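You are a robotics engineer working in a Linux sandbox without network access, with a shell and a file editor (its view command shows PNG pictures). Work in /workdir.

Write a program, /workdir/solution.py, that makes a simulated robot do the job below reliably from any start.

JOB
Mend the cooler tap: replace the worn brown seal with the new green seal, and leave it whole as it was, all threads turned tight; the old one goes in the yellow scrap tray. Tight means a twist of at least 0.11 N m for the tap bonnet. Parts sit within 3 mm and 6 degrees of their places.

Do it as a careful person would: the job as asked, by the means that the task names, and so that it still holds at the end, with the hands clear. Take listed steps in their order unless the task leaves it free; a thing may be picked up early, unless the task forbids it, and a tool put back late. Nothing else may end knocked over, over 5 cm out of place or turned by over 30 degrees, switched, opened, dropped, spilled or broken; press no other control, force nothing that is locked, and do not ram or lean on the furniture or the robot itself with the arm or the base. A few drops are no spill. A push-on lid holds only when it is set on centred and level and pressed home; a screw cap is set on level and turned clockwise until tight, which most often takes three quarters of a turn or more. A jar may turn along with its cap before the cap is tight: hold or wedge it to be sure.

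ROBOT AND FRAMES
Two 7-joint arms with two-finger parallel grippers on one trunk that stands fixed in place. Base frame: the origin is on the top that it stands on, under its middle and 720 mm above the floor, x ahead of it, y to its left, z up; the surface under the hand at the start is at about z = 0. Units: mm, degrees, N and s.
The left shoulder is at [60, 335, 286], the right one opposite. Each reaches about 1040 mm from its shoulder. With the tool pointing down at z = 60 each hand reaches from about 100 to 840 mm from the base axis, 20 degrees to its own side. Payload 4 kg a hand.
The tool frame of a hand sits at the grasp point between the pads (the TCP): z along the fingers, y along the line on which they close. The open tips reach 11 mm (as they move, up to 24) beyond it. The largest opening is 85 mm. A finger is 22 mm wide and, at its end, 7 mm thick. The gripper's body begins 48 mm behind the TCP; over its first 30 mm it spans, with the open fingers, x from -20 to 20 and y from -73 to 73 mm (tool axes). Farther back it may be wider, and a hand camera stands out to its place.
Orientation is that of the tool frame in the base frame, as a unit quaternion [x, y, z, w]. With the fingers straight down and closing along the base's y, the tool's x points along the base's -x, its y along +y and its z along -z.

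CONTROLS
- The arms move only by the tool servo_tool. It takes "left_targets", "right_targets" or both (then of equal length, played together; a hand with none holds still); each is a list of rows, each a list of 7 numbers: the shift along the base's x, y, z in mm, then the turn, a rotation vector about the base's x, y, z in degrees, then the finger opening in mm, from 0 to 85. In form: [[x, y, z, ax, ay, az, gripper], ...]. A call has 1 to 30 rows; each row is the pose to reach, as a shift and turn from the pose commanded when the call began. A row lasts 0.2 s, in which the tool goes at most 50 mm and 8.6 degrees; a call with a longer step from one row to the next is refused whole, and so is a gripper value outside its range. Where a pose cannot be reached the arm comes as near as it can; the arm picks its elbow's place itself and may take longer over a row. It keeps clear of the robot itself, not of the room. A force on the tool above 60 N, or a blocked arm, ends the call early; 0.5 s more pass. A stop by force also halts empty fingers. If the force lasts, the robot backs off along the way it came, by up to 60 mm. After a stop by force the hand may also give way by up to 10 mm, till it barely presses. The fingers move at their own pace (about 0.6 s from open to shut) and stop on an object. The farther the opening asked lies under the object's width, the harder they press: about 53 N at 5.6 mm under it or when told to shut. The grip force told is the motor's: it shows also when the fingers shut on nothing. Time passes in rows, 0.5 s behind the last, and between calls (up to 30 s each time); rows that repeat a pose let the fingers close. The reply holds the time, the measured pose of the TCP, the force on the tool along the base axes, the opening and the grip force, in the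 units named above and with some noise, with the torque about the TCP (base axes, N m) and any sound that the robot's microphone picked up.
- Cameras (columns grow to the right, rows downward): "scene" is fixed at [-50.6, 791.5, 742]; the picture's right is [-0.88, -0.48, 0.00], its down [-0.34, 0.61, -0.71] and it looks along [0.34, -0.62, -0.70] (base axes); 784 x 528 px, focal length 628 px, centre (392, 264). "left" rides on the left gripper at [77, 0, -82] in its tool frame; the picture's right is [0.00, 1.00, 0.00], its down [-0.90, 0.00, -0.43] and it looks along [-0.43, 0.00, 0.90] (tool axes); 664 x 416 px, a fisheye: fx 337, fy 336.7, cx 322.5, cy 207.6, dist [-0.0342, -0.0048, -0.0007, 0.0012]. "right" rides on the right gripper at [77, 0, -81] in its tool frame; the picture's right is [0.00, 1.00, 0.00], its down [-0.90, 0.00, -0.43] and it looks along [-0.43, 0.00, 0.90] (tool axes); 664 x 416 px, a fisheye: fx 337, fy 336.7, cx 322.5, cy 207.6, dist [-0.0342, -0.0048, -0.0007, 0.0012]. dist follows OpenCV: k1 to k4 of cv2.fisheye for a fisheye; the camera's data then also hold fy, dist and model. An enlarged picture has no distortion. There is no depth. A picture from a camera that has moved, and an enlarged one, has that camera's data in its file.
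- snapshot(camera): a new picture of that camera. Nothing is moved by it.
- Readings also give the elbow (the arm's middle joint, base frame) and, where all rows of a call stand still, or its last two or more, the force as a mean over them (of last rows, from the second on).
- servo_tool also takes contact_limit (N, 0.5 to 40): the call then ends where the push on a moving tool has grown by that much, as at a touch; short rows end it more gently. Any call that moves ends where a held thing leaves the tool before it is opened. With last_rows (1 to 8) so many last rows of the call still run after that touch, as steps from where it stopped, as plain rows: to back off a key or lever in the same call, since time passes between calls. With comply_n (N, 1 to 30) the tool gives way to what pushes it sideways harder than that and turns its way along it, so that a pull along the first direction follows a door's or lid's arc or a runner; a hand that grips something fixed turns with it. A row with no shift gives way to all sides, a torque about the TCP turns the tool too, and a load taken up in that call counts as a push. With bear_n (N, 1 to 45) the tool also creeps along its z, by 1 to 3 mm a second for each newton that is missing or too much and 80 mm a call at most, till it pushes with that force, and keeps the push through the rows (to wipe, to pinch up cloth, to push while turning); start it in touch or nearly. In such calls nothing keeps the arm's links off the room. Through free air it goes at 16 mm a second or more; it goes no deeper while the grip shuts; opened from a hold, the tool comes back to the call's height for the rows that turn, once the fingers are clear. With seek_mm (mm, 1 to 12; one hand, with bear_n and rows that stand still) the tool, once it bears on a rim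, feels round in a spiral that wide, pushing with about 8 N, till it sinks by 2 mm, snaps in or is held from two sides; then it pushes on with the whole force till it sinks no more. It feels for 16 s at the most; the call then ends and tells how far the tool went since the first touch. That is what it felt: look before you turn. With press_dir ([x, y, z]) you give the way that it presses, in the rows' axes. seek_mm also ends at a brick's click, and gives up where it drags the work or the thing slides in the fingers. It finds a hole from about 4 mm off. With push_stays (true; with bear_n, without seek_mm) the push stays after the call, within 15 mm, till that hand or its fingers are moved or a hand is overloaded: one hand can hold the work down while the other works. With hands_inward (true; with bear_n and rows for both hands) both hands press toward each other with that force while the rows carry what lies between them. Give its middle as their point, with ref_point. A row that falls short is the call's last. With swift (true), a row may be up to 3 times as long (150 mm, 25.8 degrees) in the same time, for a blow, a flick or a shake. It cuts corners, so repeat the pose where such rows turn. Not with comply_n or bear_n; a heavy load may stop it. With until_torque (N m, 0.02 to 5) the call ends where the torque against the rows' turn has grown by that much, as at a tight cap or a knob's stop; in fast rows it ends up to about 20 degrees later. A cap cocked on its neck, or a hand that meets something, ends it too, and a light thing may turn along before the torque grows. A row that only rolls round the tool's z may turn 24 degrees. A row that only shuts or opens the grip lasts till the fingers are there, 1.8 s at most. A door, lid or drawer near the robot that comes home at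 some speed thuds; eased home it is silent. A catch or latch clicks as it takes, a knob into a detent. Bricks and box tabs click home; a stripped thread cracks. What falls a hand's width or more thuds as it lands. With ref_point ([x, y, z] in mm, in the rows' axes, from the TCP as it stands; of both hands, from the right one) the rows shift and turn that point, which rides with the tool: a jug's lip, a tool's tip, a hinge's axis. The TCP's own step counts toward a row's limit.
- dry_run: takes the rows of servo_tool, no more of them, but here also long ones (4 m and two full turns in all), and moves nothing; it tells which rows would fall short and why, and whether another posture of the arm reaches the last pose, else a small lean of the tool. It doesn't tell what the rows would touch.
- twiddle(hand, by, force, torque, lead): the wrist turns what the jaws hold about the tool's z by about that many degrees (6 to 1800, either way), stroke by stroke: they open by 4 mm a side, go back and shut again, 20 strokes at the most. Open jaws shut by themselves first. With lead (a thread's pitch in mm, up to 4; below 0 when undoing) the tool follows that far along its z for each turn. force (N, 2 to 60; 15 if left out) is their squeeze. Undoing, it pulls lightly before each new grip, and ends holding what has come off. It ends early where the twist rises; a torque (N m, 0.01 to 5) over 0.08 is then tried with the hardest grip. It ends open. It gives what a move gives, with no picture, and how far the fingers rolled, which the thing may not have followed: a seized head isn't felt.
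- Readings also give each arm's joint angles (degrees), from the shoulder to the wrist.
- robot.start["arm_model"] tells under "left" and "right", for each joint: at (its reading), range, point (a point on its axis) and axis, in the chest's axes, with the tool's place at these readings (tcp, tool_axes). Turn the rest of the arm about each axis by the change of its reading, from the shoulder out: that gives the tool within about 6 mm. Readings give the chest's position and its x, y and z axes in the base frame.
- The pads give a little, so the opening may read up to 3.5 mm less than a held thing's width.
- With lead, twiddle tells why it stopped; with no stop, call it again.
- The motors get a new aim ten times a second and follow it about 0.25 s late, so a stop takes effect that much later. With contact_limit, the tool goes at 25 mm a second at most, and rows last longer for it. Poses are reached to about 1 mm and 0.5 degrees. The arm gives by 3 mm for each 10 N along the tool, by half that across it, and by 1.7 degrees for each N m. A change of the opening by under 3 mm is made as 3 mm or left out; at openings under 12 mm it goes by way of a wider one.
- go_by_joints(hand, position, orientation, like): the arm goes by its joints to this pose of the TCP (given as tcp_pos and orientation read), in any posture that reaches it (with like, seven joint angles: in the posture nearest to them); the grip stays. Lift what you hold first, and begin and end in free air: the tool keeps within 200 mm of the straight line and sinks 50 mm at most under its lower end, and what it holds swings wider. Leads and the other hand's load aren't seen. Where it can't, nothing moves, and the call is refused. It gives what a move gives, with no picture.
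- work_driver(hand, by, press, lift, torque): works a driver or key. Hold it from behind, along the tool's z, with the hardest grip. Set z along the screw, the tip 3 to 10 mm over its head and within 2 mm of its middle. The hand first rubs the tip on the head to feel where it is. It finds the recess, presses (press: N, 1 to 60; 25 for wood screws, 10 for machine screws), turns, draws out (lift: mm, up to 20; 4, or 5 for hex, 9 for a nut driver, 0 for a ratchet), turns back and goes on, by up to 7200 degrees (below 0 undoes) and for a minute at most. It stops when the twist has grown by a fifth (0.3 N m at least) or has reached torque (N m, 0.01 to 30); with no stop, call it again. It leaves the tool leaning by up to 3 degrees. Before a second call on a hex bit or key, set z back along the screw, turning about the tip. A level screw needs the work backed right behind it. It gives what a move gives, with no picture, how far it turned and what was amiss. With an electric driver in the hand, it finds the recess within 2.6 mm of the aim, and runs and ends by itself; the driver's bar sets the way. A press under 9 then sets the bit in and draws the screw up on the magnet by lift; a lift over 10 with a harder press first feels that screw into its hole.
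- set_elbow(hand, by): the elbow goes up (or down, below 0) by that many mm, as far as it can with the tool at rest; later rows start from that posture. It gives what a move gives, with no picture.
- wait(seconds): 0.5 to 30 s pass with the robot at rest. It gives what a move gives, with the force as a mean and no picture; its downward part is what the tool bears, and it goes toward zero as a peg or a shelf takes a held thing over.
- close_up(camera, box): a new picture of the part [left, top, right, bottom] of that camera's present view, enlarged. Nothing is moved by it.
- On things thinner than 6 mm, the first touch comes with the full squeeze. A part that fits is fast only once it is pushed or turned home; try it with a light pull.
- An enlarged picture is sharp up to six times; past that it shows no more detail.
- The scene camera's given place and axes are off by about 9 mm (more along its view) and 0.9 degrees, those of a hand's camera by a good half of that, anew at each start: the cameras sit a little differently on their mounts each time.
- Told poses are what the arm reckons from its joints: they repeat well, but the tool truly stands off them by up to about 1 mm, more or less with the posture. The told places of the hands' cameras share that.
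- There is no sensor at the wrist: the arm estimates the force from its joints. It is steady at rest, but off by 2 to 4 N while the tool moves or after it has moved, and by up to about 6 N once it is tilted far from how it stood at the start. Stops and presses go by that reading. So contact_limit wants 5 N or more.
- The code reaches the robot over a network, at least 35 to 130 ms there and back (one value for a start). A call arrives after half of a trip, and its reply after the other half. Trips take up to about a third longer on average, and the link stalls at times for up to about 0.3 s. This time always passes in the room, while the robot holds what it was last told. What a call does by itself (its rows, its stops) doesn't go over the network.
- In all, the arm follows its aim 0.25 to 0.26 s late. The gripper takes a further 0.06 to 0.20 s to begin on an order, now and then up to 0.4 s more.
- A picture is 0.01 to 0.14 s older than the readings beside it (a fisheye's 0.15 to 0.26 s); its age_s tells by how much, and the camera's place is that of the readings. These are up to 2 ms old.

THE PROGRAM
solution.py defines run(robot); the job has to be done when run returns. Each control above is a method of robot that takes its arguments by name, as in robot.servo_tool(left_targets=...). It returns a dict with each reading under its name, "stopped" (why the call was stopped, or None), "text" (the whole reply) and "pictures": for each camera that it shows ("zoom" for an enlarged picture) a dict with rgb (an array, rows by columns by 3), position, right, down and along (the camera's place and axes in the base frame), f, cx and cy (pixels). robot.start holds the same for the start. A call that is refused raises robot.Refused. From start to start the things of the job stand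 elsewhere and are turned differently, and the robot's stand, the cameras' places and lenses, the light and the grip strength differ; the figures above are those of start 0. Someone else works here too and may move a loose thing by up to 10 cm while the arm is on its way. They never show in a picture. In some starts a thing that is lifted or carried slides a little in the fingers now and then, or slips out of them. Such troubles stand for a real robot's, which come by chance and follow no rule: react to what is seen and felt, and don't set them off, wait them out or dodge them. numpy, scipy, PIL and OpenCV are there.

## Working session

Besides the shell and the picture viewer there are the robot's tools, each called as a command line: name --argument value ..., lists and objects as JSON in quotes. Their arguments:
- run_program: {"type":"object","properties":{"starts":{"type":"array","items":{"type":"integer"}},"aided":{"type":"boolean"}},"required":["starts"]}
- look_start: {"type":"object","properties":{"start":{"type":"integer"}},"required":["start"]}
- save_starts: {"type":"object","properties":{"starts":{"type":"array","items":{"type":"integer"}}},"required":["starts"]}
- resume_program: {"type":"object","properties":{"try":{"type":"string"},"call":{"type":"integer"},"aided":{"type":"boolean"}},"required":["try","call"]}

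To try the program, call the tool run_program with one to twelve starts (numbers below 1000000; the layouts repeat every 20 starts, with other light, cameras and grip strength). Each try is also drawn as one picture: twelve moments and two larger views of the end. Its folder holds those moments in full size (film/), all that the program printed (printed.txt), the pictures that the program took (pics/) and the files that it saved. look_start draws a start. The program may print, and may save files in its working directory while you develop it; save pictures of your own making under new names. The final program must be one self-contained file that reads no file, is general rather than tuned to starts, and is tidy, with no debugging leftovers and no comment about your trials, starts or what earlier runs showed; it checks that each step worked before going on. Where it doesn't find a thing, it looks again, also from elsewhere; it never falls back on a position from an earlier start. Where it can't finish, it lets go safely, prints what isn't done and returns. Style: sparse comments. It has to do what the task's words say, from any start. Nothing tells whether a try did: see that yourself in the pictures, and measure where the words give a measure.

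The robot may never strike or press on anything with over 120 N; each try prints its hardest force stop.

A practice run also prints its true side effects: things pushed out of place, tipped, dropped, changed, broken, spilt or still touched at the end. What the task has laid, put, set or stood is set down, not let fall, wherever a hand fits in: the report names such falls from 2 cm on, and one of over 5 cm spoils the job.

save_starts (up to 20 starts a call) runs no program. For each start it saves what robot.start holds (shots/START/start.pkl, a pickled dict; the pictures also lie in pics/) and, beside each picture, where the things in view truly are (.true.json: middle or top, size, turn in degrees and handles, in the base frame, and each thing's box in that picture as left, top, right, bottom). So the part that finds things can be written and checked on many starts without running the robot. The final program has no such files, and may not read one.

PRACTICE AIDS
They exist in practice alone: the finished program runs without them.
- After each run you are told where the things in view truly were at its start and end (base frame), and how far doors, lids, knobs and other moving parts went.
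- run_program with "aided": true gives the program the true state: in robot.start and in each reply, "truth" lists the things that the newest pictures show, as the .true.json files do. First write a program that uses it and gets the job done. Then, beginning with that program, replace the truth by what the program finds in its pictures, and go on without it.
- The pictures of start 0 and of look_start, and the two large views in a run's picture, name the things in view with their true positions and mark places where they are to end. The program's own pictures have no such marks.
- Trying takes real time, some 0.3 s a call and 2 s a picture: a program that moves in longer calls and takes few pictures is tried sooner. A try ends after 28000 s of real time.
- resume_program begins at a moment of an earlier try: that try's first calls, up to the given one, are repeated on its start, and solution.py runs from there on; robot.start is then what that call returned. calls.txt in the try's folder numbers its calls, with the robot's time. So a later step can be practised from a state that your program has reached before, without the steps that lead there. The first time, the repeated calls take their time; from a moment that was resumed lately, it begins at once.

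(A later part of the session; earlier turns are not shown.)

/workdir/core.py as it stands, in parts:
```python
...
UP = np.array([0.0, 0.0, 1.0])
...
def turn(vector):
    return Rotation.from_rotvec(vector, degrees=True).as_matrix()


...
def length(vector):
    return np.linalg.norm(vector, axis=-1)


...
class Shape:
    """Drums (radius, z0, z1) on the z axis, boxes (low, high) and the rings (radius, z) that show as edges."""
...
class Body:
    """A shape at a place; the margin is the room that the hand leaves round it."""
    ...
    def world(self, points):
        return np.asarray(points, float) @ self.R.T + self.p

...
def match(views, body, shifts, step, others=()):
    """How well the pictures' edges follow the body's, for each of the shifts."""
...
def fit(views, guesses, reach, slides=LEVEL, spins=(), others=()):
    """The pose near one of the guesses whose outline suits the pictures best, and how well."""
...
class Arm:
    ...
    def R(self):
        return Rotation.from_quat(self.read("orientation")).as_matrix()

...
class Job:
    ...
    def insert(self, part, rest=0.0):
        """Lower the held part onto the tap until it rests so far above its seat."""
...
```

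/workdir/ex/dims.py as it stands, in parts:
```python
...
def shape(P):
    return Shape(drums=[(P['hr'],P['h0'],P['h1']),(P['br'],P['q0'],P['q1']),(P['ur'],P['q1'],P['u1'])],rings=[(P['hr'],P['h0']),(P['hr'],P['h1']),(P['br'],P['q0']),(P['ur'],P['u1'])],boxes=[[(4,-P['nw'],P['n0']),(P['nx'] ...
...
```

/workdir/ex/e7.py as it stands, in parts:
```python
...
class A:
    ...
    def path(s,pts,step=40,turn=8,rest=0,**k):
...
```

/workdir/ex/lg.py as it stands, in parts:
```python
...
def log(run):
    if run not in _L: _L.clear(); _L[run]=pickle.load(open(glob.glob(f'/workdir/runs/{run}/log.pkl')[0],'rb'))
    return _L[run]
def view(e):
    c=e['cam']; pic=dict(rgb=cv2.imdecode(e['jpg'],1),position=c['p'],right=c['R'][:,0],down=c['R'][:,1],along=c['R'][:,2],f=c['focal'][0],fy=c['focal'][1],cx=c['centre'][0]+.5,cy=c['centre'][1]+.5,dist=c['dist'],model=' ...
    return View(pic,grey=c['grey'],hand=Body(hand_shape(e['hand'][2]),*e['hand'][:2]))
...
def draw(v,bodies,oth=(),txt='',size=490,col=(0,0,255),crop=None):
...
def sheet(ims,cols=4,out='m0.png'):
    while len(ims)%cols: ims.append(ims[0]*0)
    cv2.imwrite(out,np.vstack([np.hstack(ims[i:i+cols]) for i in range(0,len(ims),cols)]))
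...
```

View /workdir/m0.png

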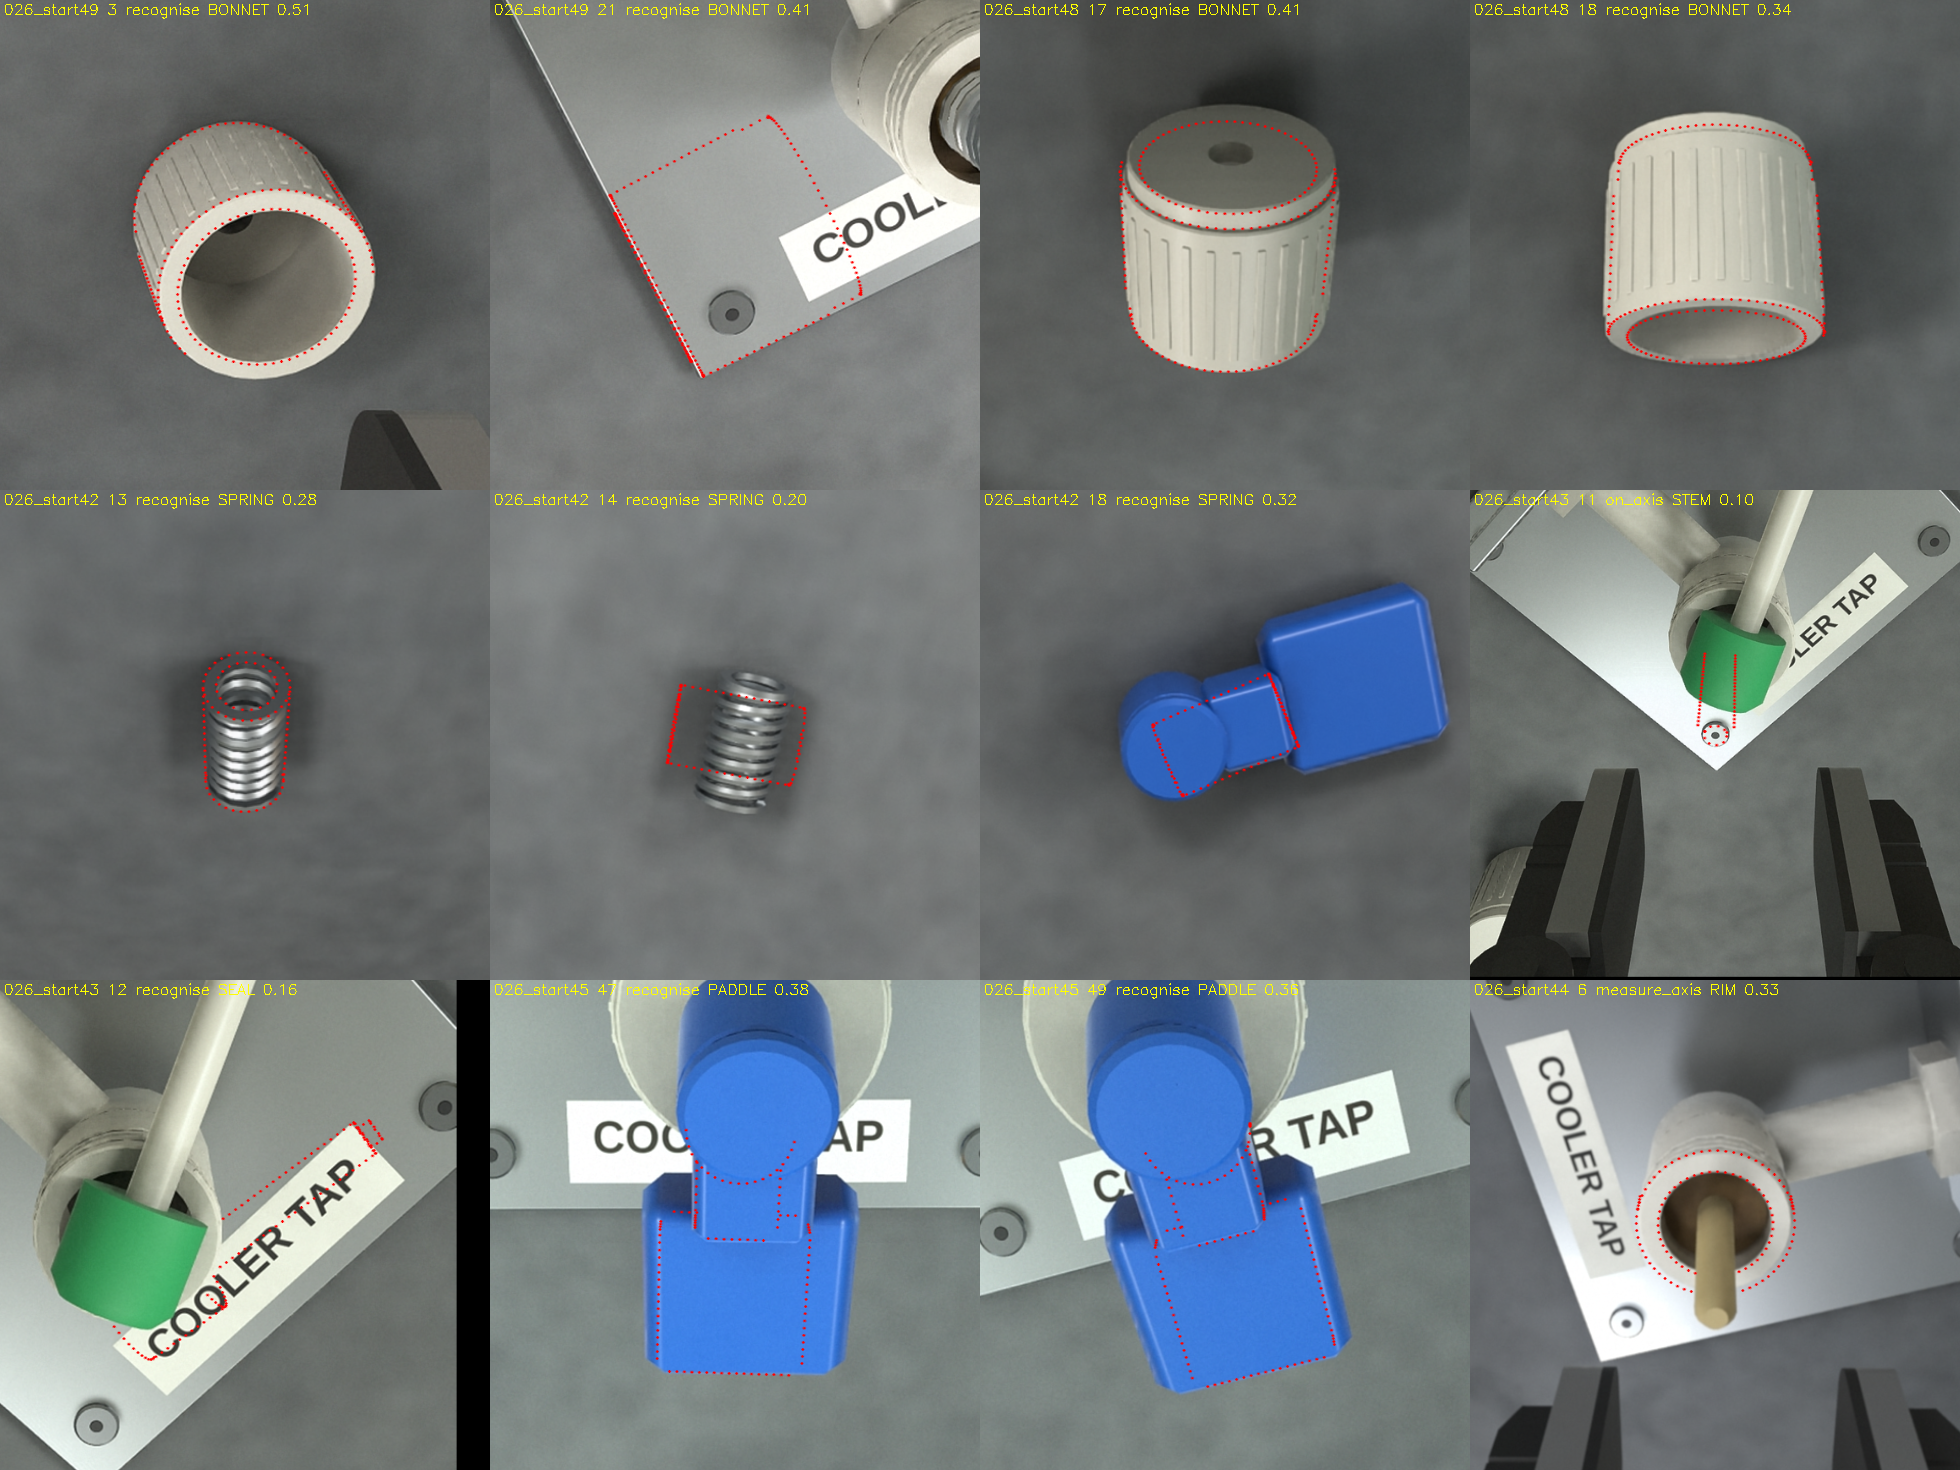

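```bash
cd /workdir && cat > ex/data.py <<'EOF'
from lg import *
import os
def items(runs=('017','026'),fn=('recognise',)):
    for d in sorted(glob.glob('/workdir/runs/*_start*')):
        r=os.path.basename(d)
        if r[:3] in runs and os.path.exists(d+'/log.pkl'):
            for i,e in enumerate(log(r)):
                if e['fn'] in fn: yield r,i,e
def centre(b): h=b.shape.hull; return b.world((h.min(0)+h.max(0))/2)
if __name__=='__main__':
    from collections import defaultdict
    G=defaultdict(list)
    for r,i,e in items():
        t=e['truth']; b=Body(getattr(core,e['shape']),*e['body'])
        ok=t and length(centre(b)-t['centre'])<12
        G[e['name'],t['tilt'] if ok else 'off'].append(f"{r[1:3]}_{r[9:]}:{i}({e['score']:.2f})")
    for k in sorted(G,key=str): print(k,len(G[k]),*G[k][:14])
EOF
python3 ex/data.py; python3 - <<'EOF'
import sys; sys.path.insert(0,'/workdir/ex')
from data import *
ims=[]
for r,i in (('026_start48',17),('026_start48',18),('026_start49',3),('026_start42',13),('026_start42',14),('026_start44',5)):
    e=log(r)[i]; b=Body(getattr(core,e['shape']),*e['body']); print(view(e).size,view(e).focal); ims.append(draw(view(e),[],size=640,crop=(centre(b),30 if e['shape']=='BONNET' else 20)))
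sheet(ims,3)
EOF
```

```text
('blue tap paddle', 'off') 25 26_45:26(0.36) 26_45:27(0.17) 26_45:28(0.35) 26_45:29(0.23) 26_45:30(0.36) 26_45:31(0.34) 26_45:32(0.22) 26_45:33(0.31) 26_45:34(0.20) 26_45:36(0.36) 26_45:37(0.26) 26_45:38(0.33) 26_45:39(0.34) 26_45:40(0.39)
('blue tap paddle', 0) 37 17_1:21(0.67) 17_1:22(0.67) 17_11:17(0.67) 17_11:18(0.66) 17_12:17(0.68) 17_12:18(0.65) 17_13:17(0.68) 17_13:18(0.67) 17_13:20(0.68) 17_13:21(0.69) 17_13:22(0.67) 17_14:24(0.69) 17_14:25(0.67) 17_15:17(0.66)
('blue tap paddle', 169) 5 17_15:19(0.67) 17_15:20(0.65) 17_15:21(0.64) 17_15:22(0.63) 17_15:23(0.63)
('blue tap paddle', 90) 10 17_14:2(0.68) 17_14:20(0.72) 17_14:21(0.74) 17_14:22(0.67) 17_14:23(0.71) 17_15:24(0.66) 17_15:25(0.62) 17_15:26(0.53) 17_15:27(0.66) 17_15:28(0.69)
('new green seal', 'off') 100 26_43:12(0.16) 26_43:13(0.17) 26_43:14(0.10) 26_43:15(0.19) 26_43:16(0.18) 26_43:17(0.41) 26_43:18(0.23) 26_43:20(0.18) 26_43:21(0.24) 26_43:22(0.23) 26_43:23(0.22) 26_43:24(0.18) 26_43:25(0.24) 26_43:26(0.30)
('new green seal', 0) 68 17_1:12(0.59) 17_1:13(0.56) 17_11:8(0.58) 17_11:9(0.56) 17_12:8(0.59) 17_12:9(0.56) 17_13:8(0.59) 17_13:9(0.57) 17_14:9(0.58) 17_14:10(0.53) 17_14:11(0.60) 17_14:12(0.57) 17_15:8(0.59) 17_15:9(0.55)
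('new green seal', 90) 25 26_46:33(0.51) 26_46:34(0.55) 26_46:35(0.53) 26_46:36(0.50) 26_46:37(0.51) 26_46:38(0.57) 26_46:39(0.58) 26_47:18(0.47) 26_47:19(0.50) 26_47:20(0.45) 26_47:21(0.46) 26_47:22(0.54) 26_47:23(0.56) 26_47:27(0.44)
('tap bonnet', 'off') 58 17_9:17(0.02) 17_9:18(0.10) 17_9:19(0.11) 26_49:5(0.02) 26_49:6(0.02) 26_49:9(0.01) 26_49:12(0.28) 26_49:15(0.03) 26_49:16(0.15) 26_49:17(0.01) 26_49:20(0.22) 26_49:21(0.41) 26_49:35(0.28) 26_49:36(0.22)
('tap bonnet', 0) 39 17_1:18(0.51) 17_1:19(0.49) 17_11:14(0.56) 17_11:15(0.50) 17_12:14(0.57) 17_12:15(0.50) 17_13:14(0.58) 17_13:15(0.48) 17_14:17(0.54) 17_14:18(0.45) 17_15:14(0.56) 17_15:15(0.46) 17_16:17(0.56) 17_16:18(0.52)
('tap bonnet', 180) 18 26_49:3(0.51) 26_49:4(0.51) 26_49:7(0.50) 26_49:8(0.50) 26_49:10(0.50) 26_49:11(0.51) 26_49:13(0.50) 26_49:14(0.50) 26_49:18(0.45) 26_49:19(0.45) 26_49:47(0.56) 26_49:48(0.55) 26_49:49(0.51) 26_49:50(0.52)
('tap bonnet', 90) 33 26_44:3(0.45) 26_48:3(0.31) 26_48:17(0.41) 26_48:18(0.34) 26_48:19(0.42) 26_48:20(0.35) 26_48:21(0.41) 26_48:22(0.43) 26_48:23(0.46) 26_48:24(0.33) 26_48:25(0.44) 26_48:26(0.44) 26_48:27(0.37) 26_48:28(0.43)
('tap spring', 'off') 25 17_7:16(0.02) 26_42:15(0.01) 26_42:17(0.00) 26_42:18(0.32) 26_42:19(0.40) 26_42:20(0.40) 26_42:21(0.43) 26_46:4(0.08) 26_46:5(0.12) 26_46:6(0.24) 26_46:7(0.23) 26_46:8(0.15) 26_46:9(0.15) 26_46:10(0.00)
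('tap spring', 0) 38 17_1:15(0.58) 17_1:16(0.63) 17_11:11(0.52) 17_11:12(0.58) 17_12:11(0.53) 17_12:12(0.57) 17_13:11(0.53) 17_13:12(0.58) 17_14:14(0.64) 17_14:15(0.64) 17_15:11(0.62) 17_15:12(0.59) 17_16:11(0.52) 17_16:12(0.55)
('tap spring', 90) 5 26_42:5(0.34) 26_42:13(0.28) 26_42:14(0.20) 26_42:16(0.21) 26_44:5(0.35)
('worn brown seal', 'off') 3 26_40:5(0.27) 26_49:26(0.54) 26_50:7(0.26)
('worn brown seal', 0) 25 17_1:7(0.55) 17_1:8(0.54) 17_1:11(0.58) 17_11:7(0.58) 17_12:7(0.60) 17_13:7(0.59) 17_14:8(0.55) 17_15:7(0.54) 17_16:7(0.60) 17_17:7(0.57) 17_19:7(0.56) 17_2:7(0.59) 17_7:7(0.55) 17_7:8(0.55)
[664 664] [943.6 943.6]
[664 664] [1089.6 1089.6]
[664 664] [1608.5 1608.5]
[664 664] [866.6 866.6]
[664 664] [1474.4 1474.4]
[664 664] [1438.7 1438.7]
```

View /workdir/m0.png

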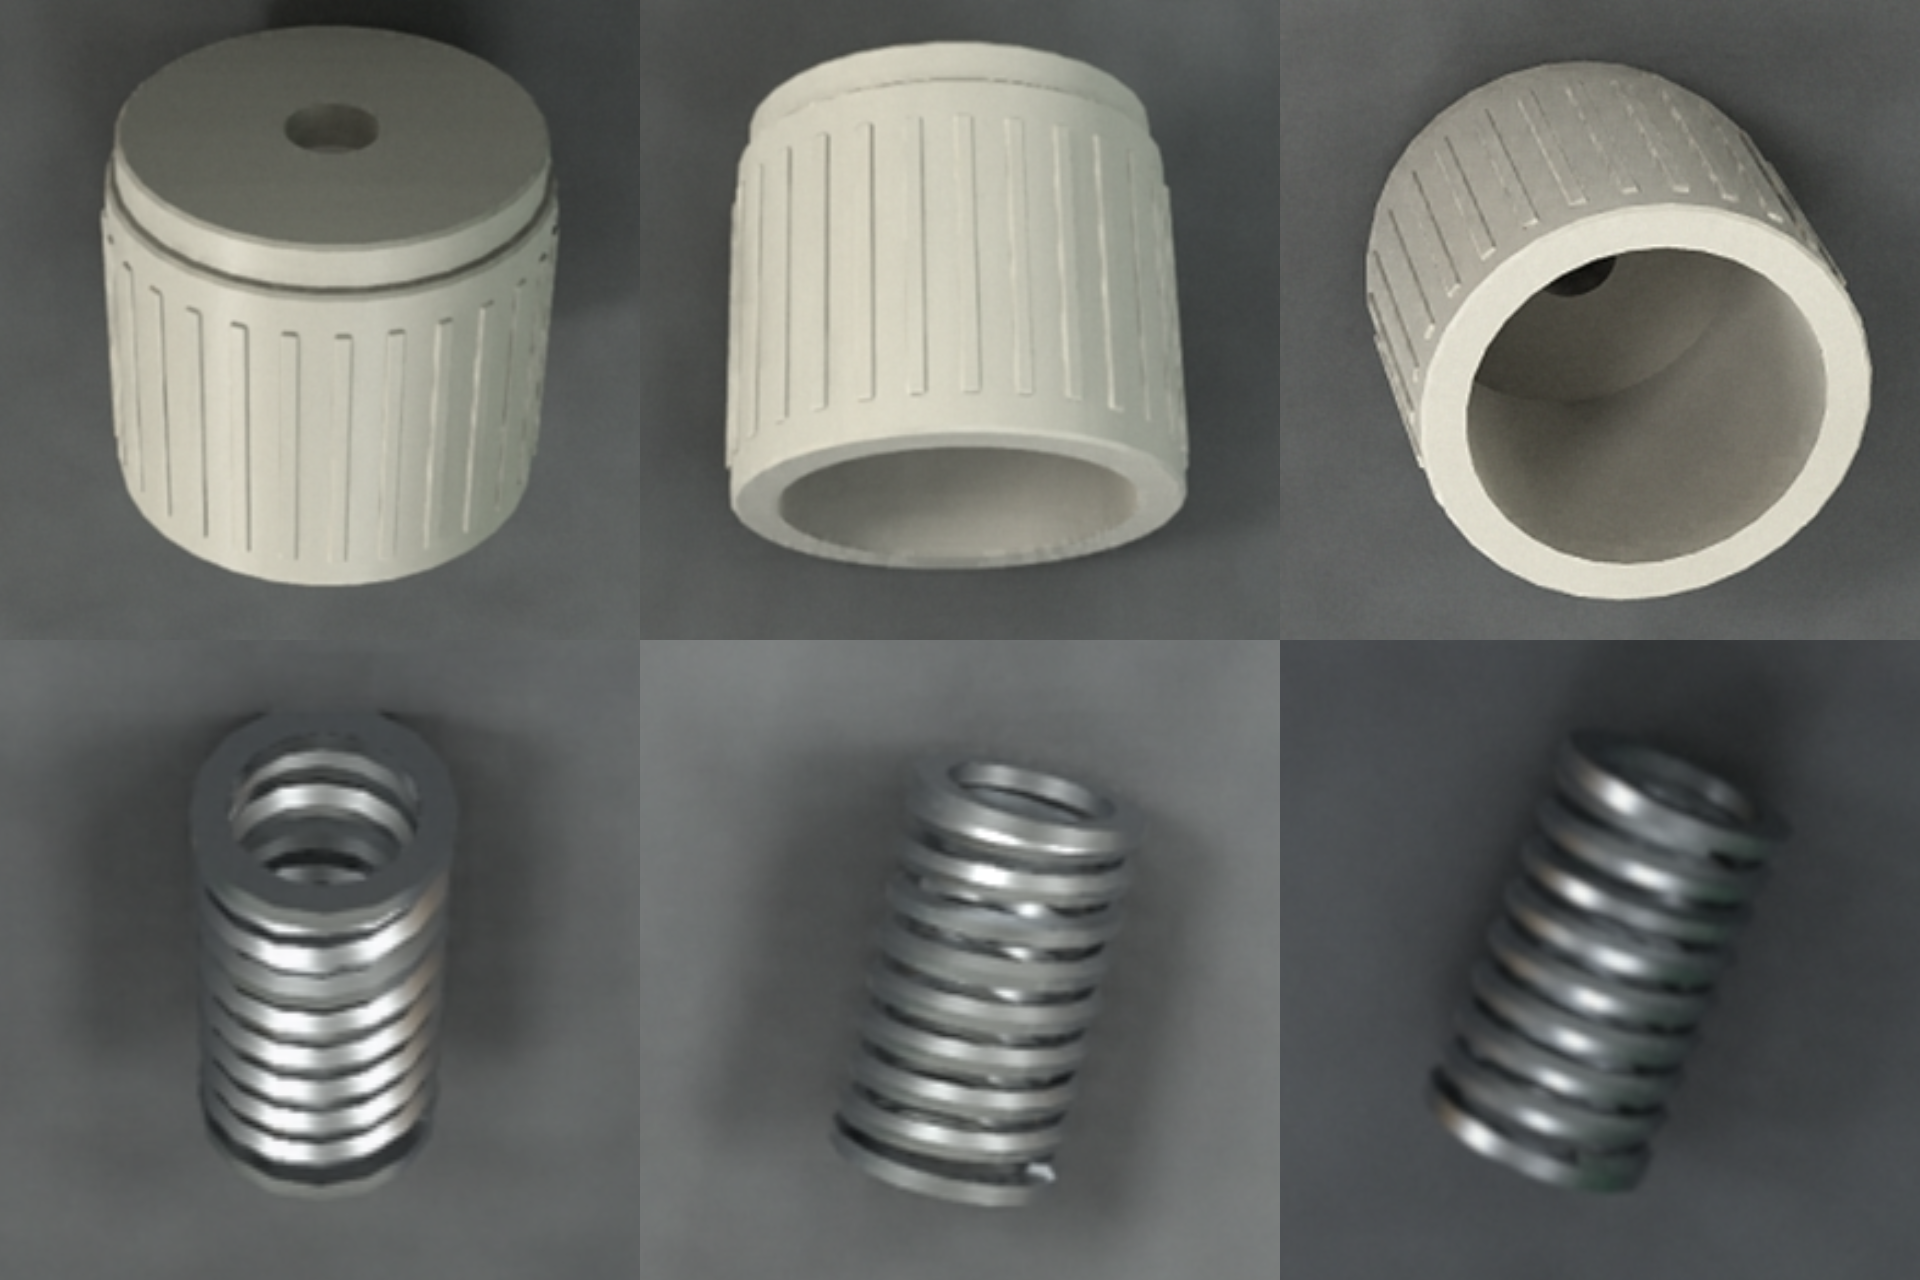

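```bash
cd /workdir && cat > ex/m1.py <<'EOF'
from data import *
S=[]
for r,i,e in items():
    t=e['truth']; b=Body(getattr(core,e['shape']),*e['body'])
    if e['shape']=='BONNET' and t and length(centre(b)-t['centre'])<12 and (t['tilt'] or len(S)%3==0 or np.random.rand()<.3):
        if t['tilt']==90 and r=='026_start48' and b.R[0,2]<0: b=Body(b.shape,b.world([0,0,34]),b.R@turn([180,0,0]))
        if t['tilt']==90 and r!='026_start48': continue
        S.append((r,i,t,view(e),b))
S=[s for k in (0,90,180) for s in [x for x in S if x[2]['tilt']==k][:9]]
rings=np.array([(15.2,0),(19.1,0),(18.8,29.5),(18.6,34),(4.2,34.3)])
def shape(rings,R=19.2): return Shape(drums=[(R,0,29.4),(18.5,29.4,34)],rings=[tuple(r) for r in rings])
for it in range(3):
    sh=shape(rings); B=[]
    for r,i,t,v,b in S:
        b=Body(sh,b.p,b.R); b.p[2]-=b.bottom
        B.append(fit([v],[b],4,spins=[UP]))
    print([round(s,2) for _,s in B])
    for k in range(len(rings)):
        best=[]
        for dr,dz in itertools.product(np.arange(-.9,1,.3),np.arange(-1.5,1.6,.5) if k in(2,3,4) else [0]):
            one=Shape(drums=[(17.5,0.2,33)],rings=[tuple(rings[k]+[dr,dz])])
            best.append((np.mean([match([s[3]],Body(one,b.p,b.R),np.zeros((1,3)),.25)[0] for s,(b,_) in zip(S,B)]),dr,dz))
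        rings[k]+=max(best)[1:]
    print(rings.tolist())
sheet([draw(s[3],[b],txt=f'{s[0]} {s[1]} {sc:.2f}',crop=(centre(b),30)) for s,(b,sc) in list(zip(S,B))[::2]][:12])
EOF
OMP_NUM_THREADS=1 python3 ex/m1.py
```

```text
[np.float64(0.55), np.float64(0.56), np.float64(0.57), np.float64(0.57), np.float64(0.54), np.float64(0.54), np.float64(0.53), np.float64(0.54), np.float64(0.55), np.float64(0.38), np.float64(0.47), np.float64(0.4), np.float64(0.48), np.float64(0.4), np.float64(0.47), np.float64(0.42), np.float64(0.39), np.float64(0.42), np.float64(0.51), np.float64(0.51), np.float64(0.61), np.float64(0.62), np.float64(0.6), np.float64(0.6), np.float64(0.55), np.float64(0.55), np.float64(0.56)]
[[15.499999999999998, 0.0], [19.400000000000002, 0.0], [19.4, 31.0], [18.6, 34.0], [4.2, 34.3]]
[np.float64(0.59), np.float64(0.6), np.float64(0.61), np.float64(0.6), np.float64(0.6), np.float64(0.59), np.float64(0.59), np.float64(0.57), np.float64(0.59), np.float64(0.44), np.float64(0.51), np.float64(0.46), np.float64(0.52), np.float64(0.46), np.float64(0.51), np.float64(0.48), np.float64(0.51), np.float64(0.47), np.float64(0.62), np.float64(0.62), np.float64(0.67), np.float64(0.66), np.float64(0.66), np.float64(0.66), np.float64(0.61), np.float64(0.62), np.float64(0.62)]
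[[15.499999999999998, 0.0], [19.400000000000002, 0.0], [19.4, 31.0], [18.6, 34.0], [4.2, 34.3]]
[np.float64(0.59), np.float64(0.6), np.float64(0.61), np.float64(0.6), np.float64(0.6), np.float64(0.59), np.float64(0.59), np.float64(0.57), np.float64(0.59), np.float64(0.44), np.float64(0.51), np.float64(0.46), np.float64(0.52), np.float64(0.46), np.float64(0.51), np.float64(0.48), np.float64(0.51), np.float64(0.47), np.float64(0.62), np.float64(0.62), np.float64(0.67), np.float64(0.66), np.float64(0.66), np.float64(0.66), np.float64(0.61), np.float64(0.62), np.float64(0.62)]
[[15.499999999999998, 0.0], [19.400000000000002, 0.0], [19.4, 31.0], [18.6, 34.0], [4.2, 34.3]]
```

View /workdir/m0.png

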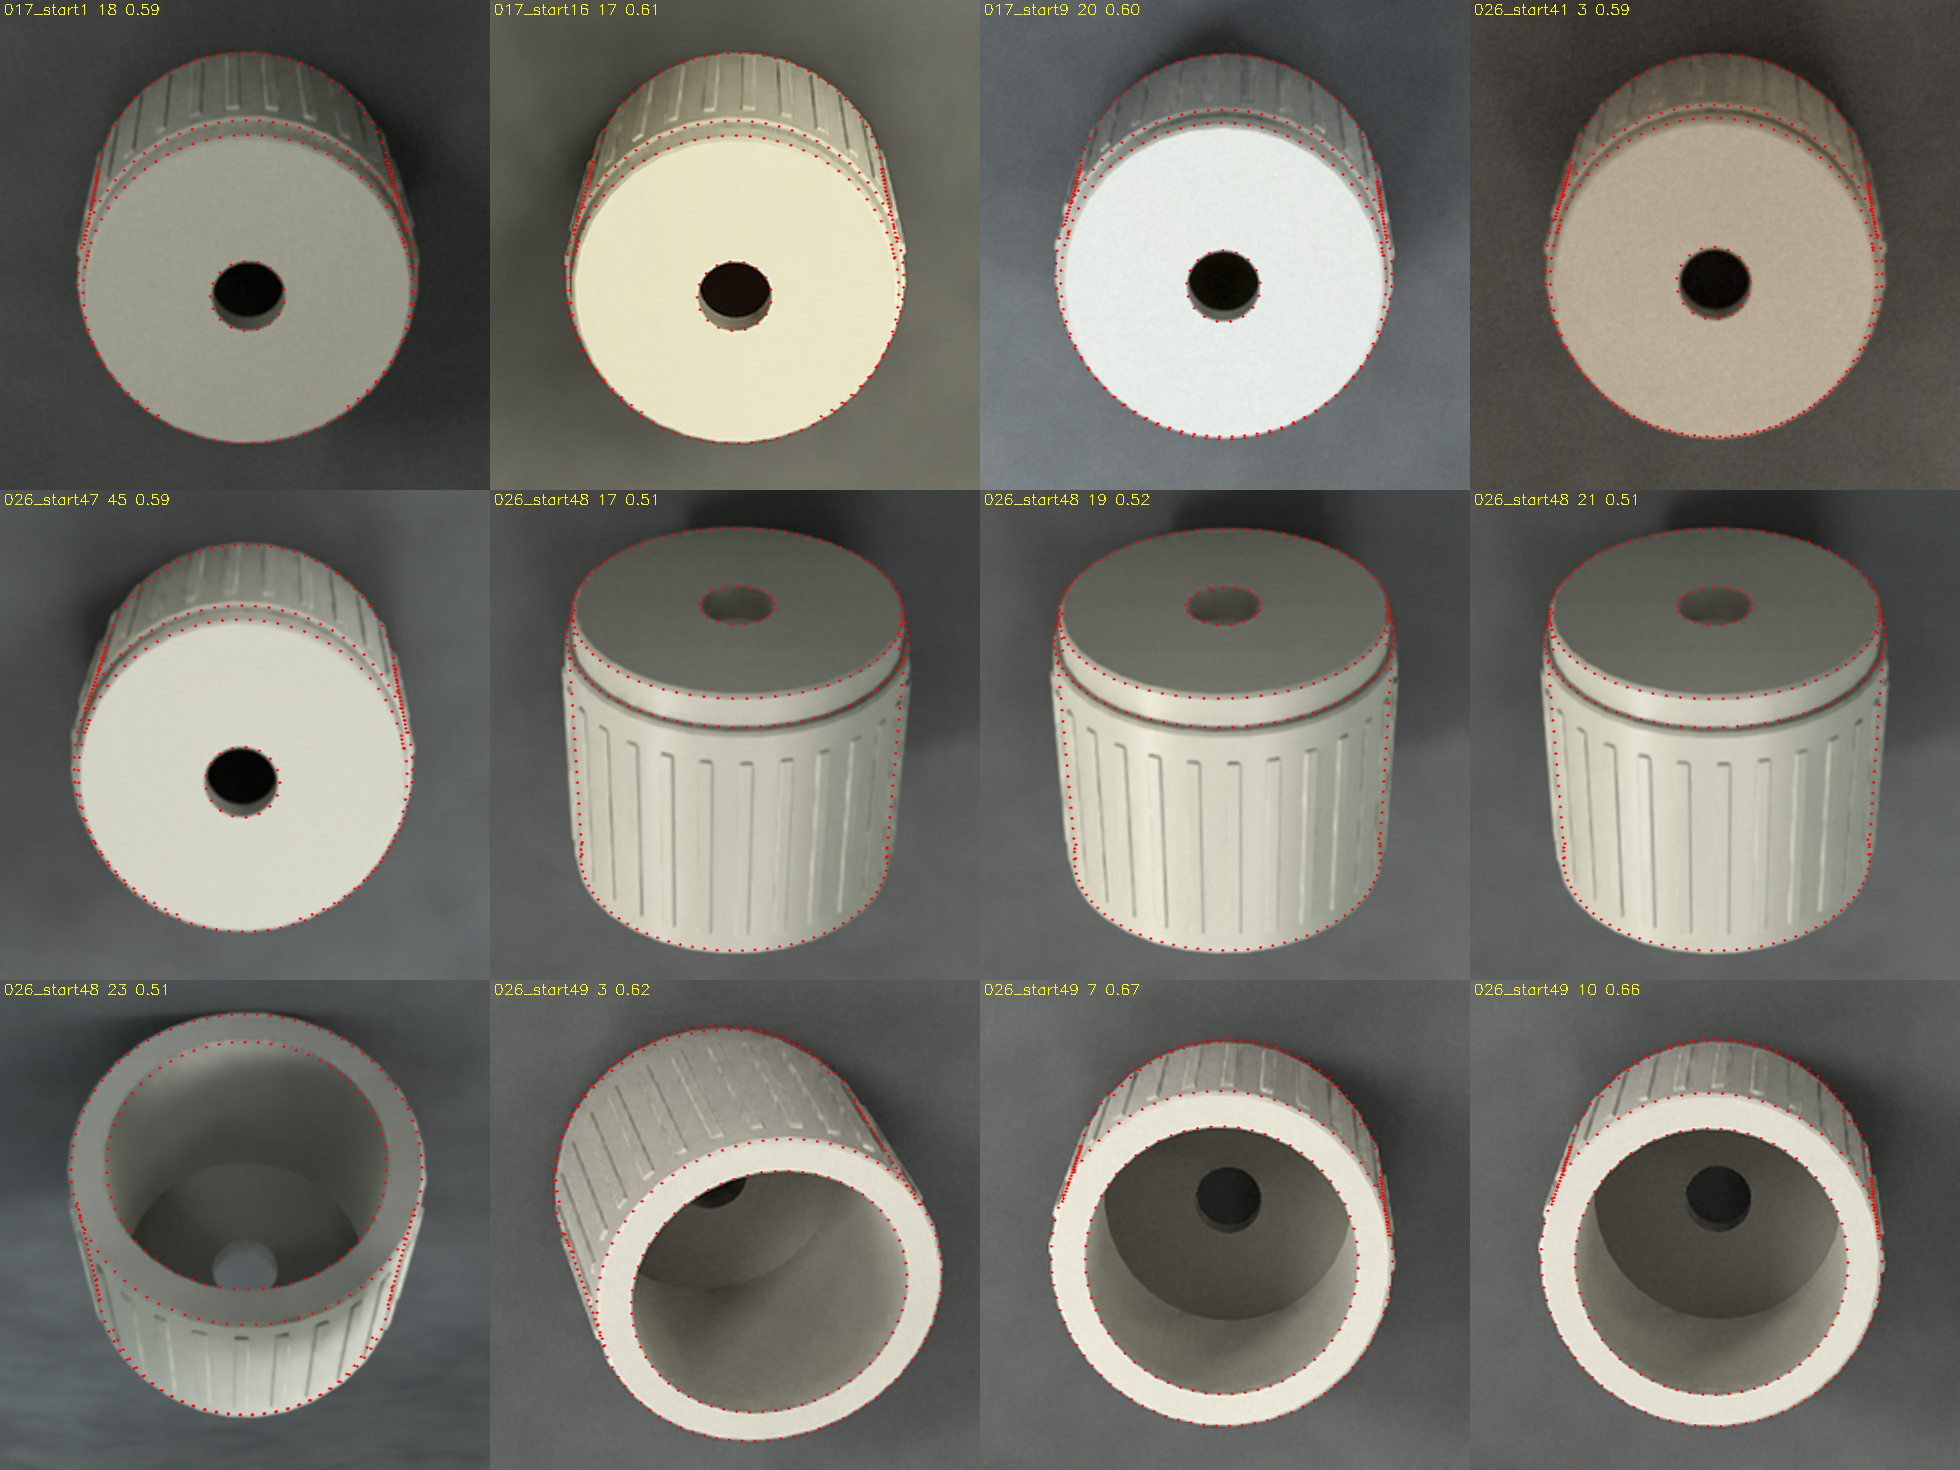

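```bash
cd /workdir && ls && wc -l src/*.py && cat src/10_base.py src/20_shapes.py
```

```text
__pycache__
build.py
core.py
ed.py
ex
m0.png
m1.png
mont.py
pics
runs
sh.sh
shots
solution.py
src
src_014
src_017
src_018
start0
summ.py
   68 src/10_base.py
  157 src/20_shapes.py
  169 src/30_view.py
  114 src/40_fit.py
  217 src/50_arm.py
  254 src/60_room.py
  720 src/70_job.py
   90 src/dev.py
    1 src/drop.py
   37 src/exp1.py
 1827 total
"""Mend the cooler tap: strip it, swap the worn seal for the new one and build it up again."""
import functools
import itertools

import cv2
import numpy as np
from scipy.optimize import least_squares
from scipy.sparse.csgraph import dijkstra
from scipy.spatial.transform import Rotation

UP = np.array([0.0, 0.0, 1.0])


class Trouble(Exception):
    """A step did not work and may be tried again."""


class Dropped(Trouble):
    """The held part left the fingers."""


class GiveUp(Exception):
    """The job cannot be finished."""


def wrap(angle):
    return (angle + 180) % 360 - 180


def turn(vector):
    return Rotation.from_rotvec(vector, degrees=True).as_matrix()


def heading(vector):
    return np.degrees(np.arctan2(vector[..., 1], vector[..., 0]))


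def direction(angle):
    return np.array([np.cos(np.radians(angle)), np.sin(np.radians(angle)), 0.0])


def length(vector):
    return np.linalg.norm(vector, axis=-1)


def unit(vector):
    return vector / (length(vector)[..., None] + 1e-9)


def angle_between(a, b):
    return np.degrees(np.arccos(np.clip((unit(a) * unit(b)).sum(-1), -1, 1)))


def at_height(point, z):
    return np.array([point[0], point[1], z], float)


def apart(a, b):
    return length(np.asarray(a)[..., :2] - np.asarray(b)[..., :2])


def cheapest(items, costs):
    """The items whose cost is finite, the cheapest first."""
    return [items[i] for i in np.argsort(costs) if np.isfinite(costs[i])]


def grid(*axes):
    return np.stack(np.meshgrid(*axes, indexing="ij"), -1).astype(float)
# ---------------------------------------------------------------- shapes

BOX_EDGES = [(np.roll([1.0, 0, 0], k), np.roll([0.0, a, b], k)) for k in range(3) for a in (-1, 1) for b in (-1, 1)]


class Shape:
    """Drums (radius, z0, z1) on the z axis, boxes (low, high) and the rings (radius, z) that show as edges."""

    def __init__(self, drums=(), boxes=(), rings=None, rounding=0.0):
        self.drums, self.rounding = list(drums), rounding
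        self.boxes = [np.array(box, float) for box in boxes]
        self.rings = [(r, z) for r, *ends in self.drums for z in ends] if rings is None else list(rings)
        corners = [box[pick, (0, 1, 2)] for box in self.boxes for pick in itertools.product((0, 1), repeat=3)]
        self.hull = np.array(corners + [r * direction(a) + z * UP for r, z in self.rings for a in range(0, 360, 30)])

    def distance(self, points):
        radial = np.hypot(points[..., 0], points[..., 1])
        gaps = [np.stack([radial - r, np.abs(points[..., 2] - (z0 + z1) / 2) - (z1 - z0) / 2], -1)
                for r, z0, z1 in self.drums]
        gaps += [np.abs(points - (low + high) / 2) - (high - low) / 2 for low, high in self.boxes]
        return np.min([length(np.maximum(g, 0)) + np.minimum(g.max(-1), 0) for g in gaps], 0)

    def crosses(self, points, eye, shrink=0.25):
        """Which sight lines from the points to the eye pass through the shape."""
        ray = eye - points
        ray = np.where(np.abs(ray) < 1e-6, 1e-6, ray)
        hit = np.zeros(points.shape[:-1], bool)
        inset = shrink + 0.3 * self.rounding
        for low, high in self.boxes:
            a, b = (low + inset - points) / ray, (high - inset - points) / ray
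            hit |= np.maximum(np.minimum(a, b).max(-1), 0) < np.minimum(np.maximum(a, b).min(-1), 1)
        square = (ray[..., :2] ** 2).sum(-1)
        middle = -(points[..., :2] * ray[..., :2]).sum(-1) / square
        for r, z0, z1 in self.drums:
            half = middle ** 2 - ((points[..., :2] ** 2).sum(-1) - (r - shrink) ** 2) / square
            half = np.sqrt(np.maximum(half, 0))
            a, b = (z0 + shrink - points[..., 2]) / ray[..., 2], (z1 - shrink - points[..., 2]) / ray[..., 2]
            enter = np.maximum(np.maximum(np.minimum(a, b), middle - half), 0)
            hit |= enter < np.minimum(np.minimum(np.maximum(a, b), middle + half), 1)
        return hit

    def edges(self, eye, spacing):
        """Points and tangents of the edges that the eye can see."""
        points, tangents, lines = [], [], []
        for r, z in self.rings:
            angle = np.linspace(0, 2 * np.pi, max(8, int(2 * np.pi * r / spacing)), endpoint=False)
            points.append(np.stack([r * np.cos(angle), r * np.sin(angle), np.full_like(angle, z)], -1))
            tangents.append(np.stack([-np.sin(angle), np.cos(angle), 0 * angle], -1))
        for r, z0, z1 in self.drums:
            if length(eye[:2]) > r:
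                for side in (-1, 1):
                    limb = r * direction(heading(eye) + side * np.degrees(np.arccos(r / length(eye[:2]))))
                    lines.append((limb + z0 * UP, limb + z1 * UP))
        for low, high in self.boxes:
            half = (high - low) / 2 - self.rounding
            for along, outward in BOX_EDGES:
                middle = (low + high) / 2 + outward * half
                if self.rounding:
                    facing = (outward * (eye - middle))[outward != 0]
                    if facing[0] * facing[1] > 0:
                        continue
                    normal = unit(np.cross(along, eye - middle))
                    middle = middle + self.rounding * normal * np.sign(normal @ outward)
                lines.append((middle - along * half, middle + along * half))
        for a, b in lines:
            count = max(1, int(length(b - a) / spacing))
            points.append(a + np.outer((np.arange(count) + 0.5) / count, b - a))
            tangents.append(np.tile(unit(b - a), (count, 1)))
        points, tangents = np.vstack(points), np.vstack(tangents)
        seen = ~self.crosses(points, eye)
        return points[seen], tangents[seen]


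class Body:
    """A shape at a place; the margin is the room that the hand leaves round it."""

    def __init__(self, shape, p, R=np.eye(3), margin=1.2):
        self.shape, self.p, self.R, self.margin = shape, np.array(p, float), R, margin

    def local(self, points):
        return (points - self.p) @ self.R

    def world(self, points):
        return np.asarray(points, float) @ self.R.T + self.p

    def distance(self, points):
        return self.shape.distance(self.local(points)) - self.margin

    @property
    def bottom(self):
        return self.world(self.shape.hull)[:, 2].min()

    @property
    def top(self):
        return self.world(self.shape.hull)[:, 2].max()

    @property
    def upright(self):
        return self.R[2, 2] > 0.97

    @property
    def lying(self):
        return int(abs(self.R[2, 2]) < 0.7)

    def hides(self, points, eye, shrink=0.25):
        return self.shape.crosses(self.local(points), self.local(eye), shrink)


SEAL = Shape(drums=[(10.5, 0, 18), (3.6, 18, 58.5), (2.2, 58.5, 61)])
SPRING = Shape(drums=[(7.5, 0, 24)], rings=[(r, z) for r in (5.25, 7.5) for z in (0, 24)])
STEM = Shape(drums=[(3.6, 25, 58.5), (2.2, 58.5, 61)], rings=[(2.2, 61)])
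BONNET = Shape(drums=[(19.5, 0, 27), (18.8, 27, 34)], rings=[(16, 0), (19.4, 0.8), (18.6, 33), (4.2, 34.3)])
PADDLE = Shape(drums=[(10, 0.2, 19.1)], rounding=1.8,
               boxes=[[(4, -7.8, 4), (21.6, 7.8, 17.5)], [(20.7, -14.6, 0), (51.5, 14.6, 11)]])
TRAY = Shape(boxes=[[(-60, -45, 0), (60, 45, 4)], [(-60, -45, 0), (-56, 45, 25)], [(56, -45, 0), (60, 45, 25)],
                    [(-60, -45, 0), (60, -41, 25)], [(-60, 41, 0), (60, 45, 25)]])
STAND = Shape(drums=[(15.5, 10, 64)],
              boxes=[[(-70, -60, 0), (50, 60, 4)], [(-54, -30, 0), (-47, 30, 64)], [(-50, -8, 26), (0, 8, 43)]])
HEAD = Shape(drums=[(19.5, 52.3, 79.3), (18.8, 79.3, 86.3), (10, 87.2, 106.1)], rounding=1.8,
             rings=[(19.4, 53.1), (18.6, 85.3), (10, 87.2), (10, 106.1)], boxes=[box + 87 * UP for box in PADDLE.boxes])
TAP = Shape(drums=HEAD.drums, rings=HEAD.rings, rounding=1.8, boxes=HEAD.boxes + STAND.boxes[:1])
RIM = Shape(drums=[(15.5, 56, 64)], rings=[(11.25, 64), (15.5, 64)])
SHEET = Shape(boxes=[[(-30, -210, 0), (0, 210, 297)]])
SHEET_PROP = Shape(boxes=[[(-195, -210, 0), (-130, 210, 265)], [(-130, -210, 0), (-70, 210, 135)]])
SHEET_LEAN = 26.5
WALL = Shape(boxes=[[(-600, -2000, 0), (0, 2000, 2000)]])
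BINS = Shape(boxes=[[(-600, 430, 0), (120, 800, 92)], [(-600, -800, 0), (120, -430, 92)]])
COLUMN = Shape(drums=[(52, 0, 250), (72, 210, 350)])
UPRIGHT_ARM = Shape(drums=[(85, 250, 800)])
MAST = Shape(drums=[(50, 0, 110)], boxes=[[(-130, -35, 60), (55, 35, 150)], [(-200, -45, 150), (25, 45, 900)]])


def finger_tip(width):
    """How far the pads reach beyond the tool point at this opening."""
    return np.interp(width, [0, 20, 40, 60, 85], [23.5, 23.5, 22, 18.5, 11])


def hand_shape(width):
    """What the hand hides from its own camera."""
    tip, half = finger_tip(width), width / 2
    boxes = [[(-20, -73, -78), (20, 73, -45)]]
    for side in (-1, 1):
        for x, near, far, end in ((11, 0, 7.5, tip), (10, 5, 15, tip - 4), (15, 5, 24, tip - 22), (20, -4, 36, tip - 38)):
            boxes.append(np.sort([(-x, side * (half + near), -50), (x, side * (half + far), end)], 0))
    return Shape(boxes=boxes)


def hand_balls(width):
    """Balls (x, y, z, radius) in the tool's axes that cover the hand, its camera and the wrist."""
    tip, half = finger_tip(width), width / 2
    balls = [(0, 0, -z, 46) for z in range(95, 320, 40)] + [(80, 0, -93, 32), (50, 0, -110, 25)]
    for side in (-1, 1):
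        balls += [(45, side * 20, -165, 32), (0, side * (48 + width / 9), -68, 19), (0, side * (half + 17), tip - 50, 15)]
        for x in (-1, 1):
            balls += [(7.5 * x, side * (half + 3.5), tip - 3.5, 3.5), (5 * x, side * (half + 7), tip - 14, 6.5),
                      (3 * x, side * (half + 9), tip - 30, 10), (10 * x, side * (half + 6), tip - 50, 10)]
    return np.array(balls, float)
```

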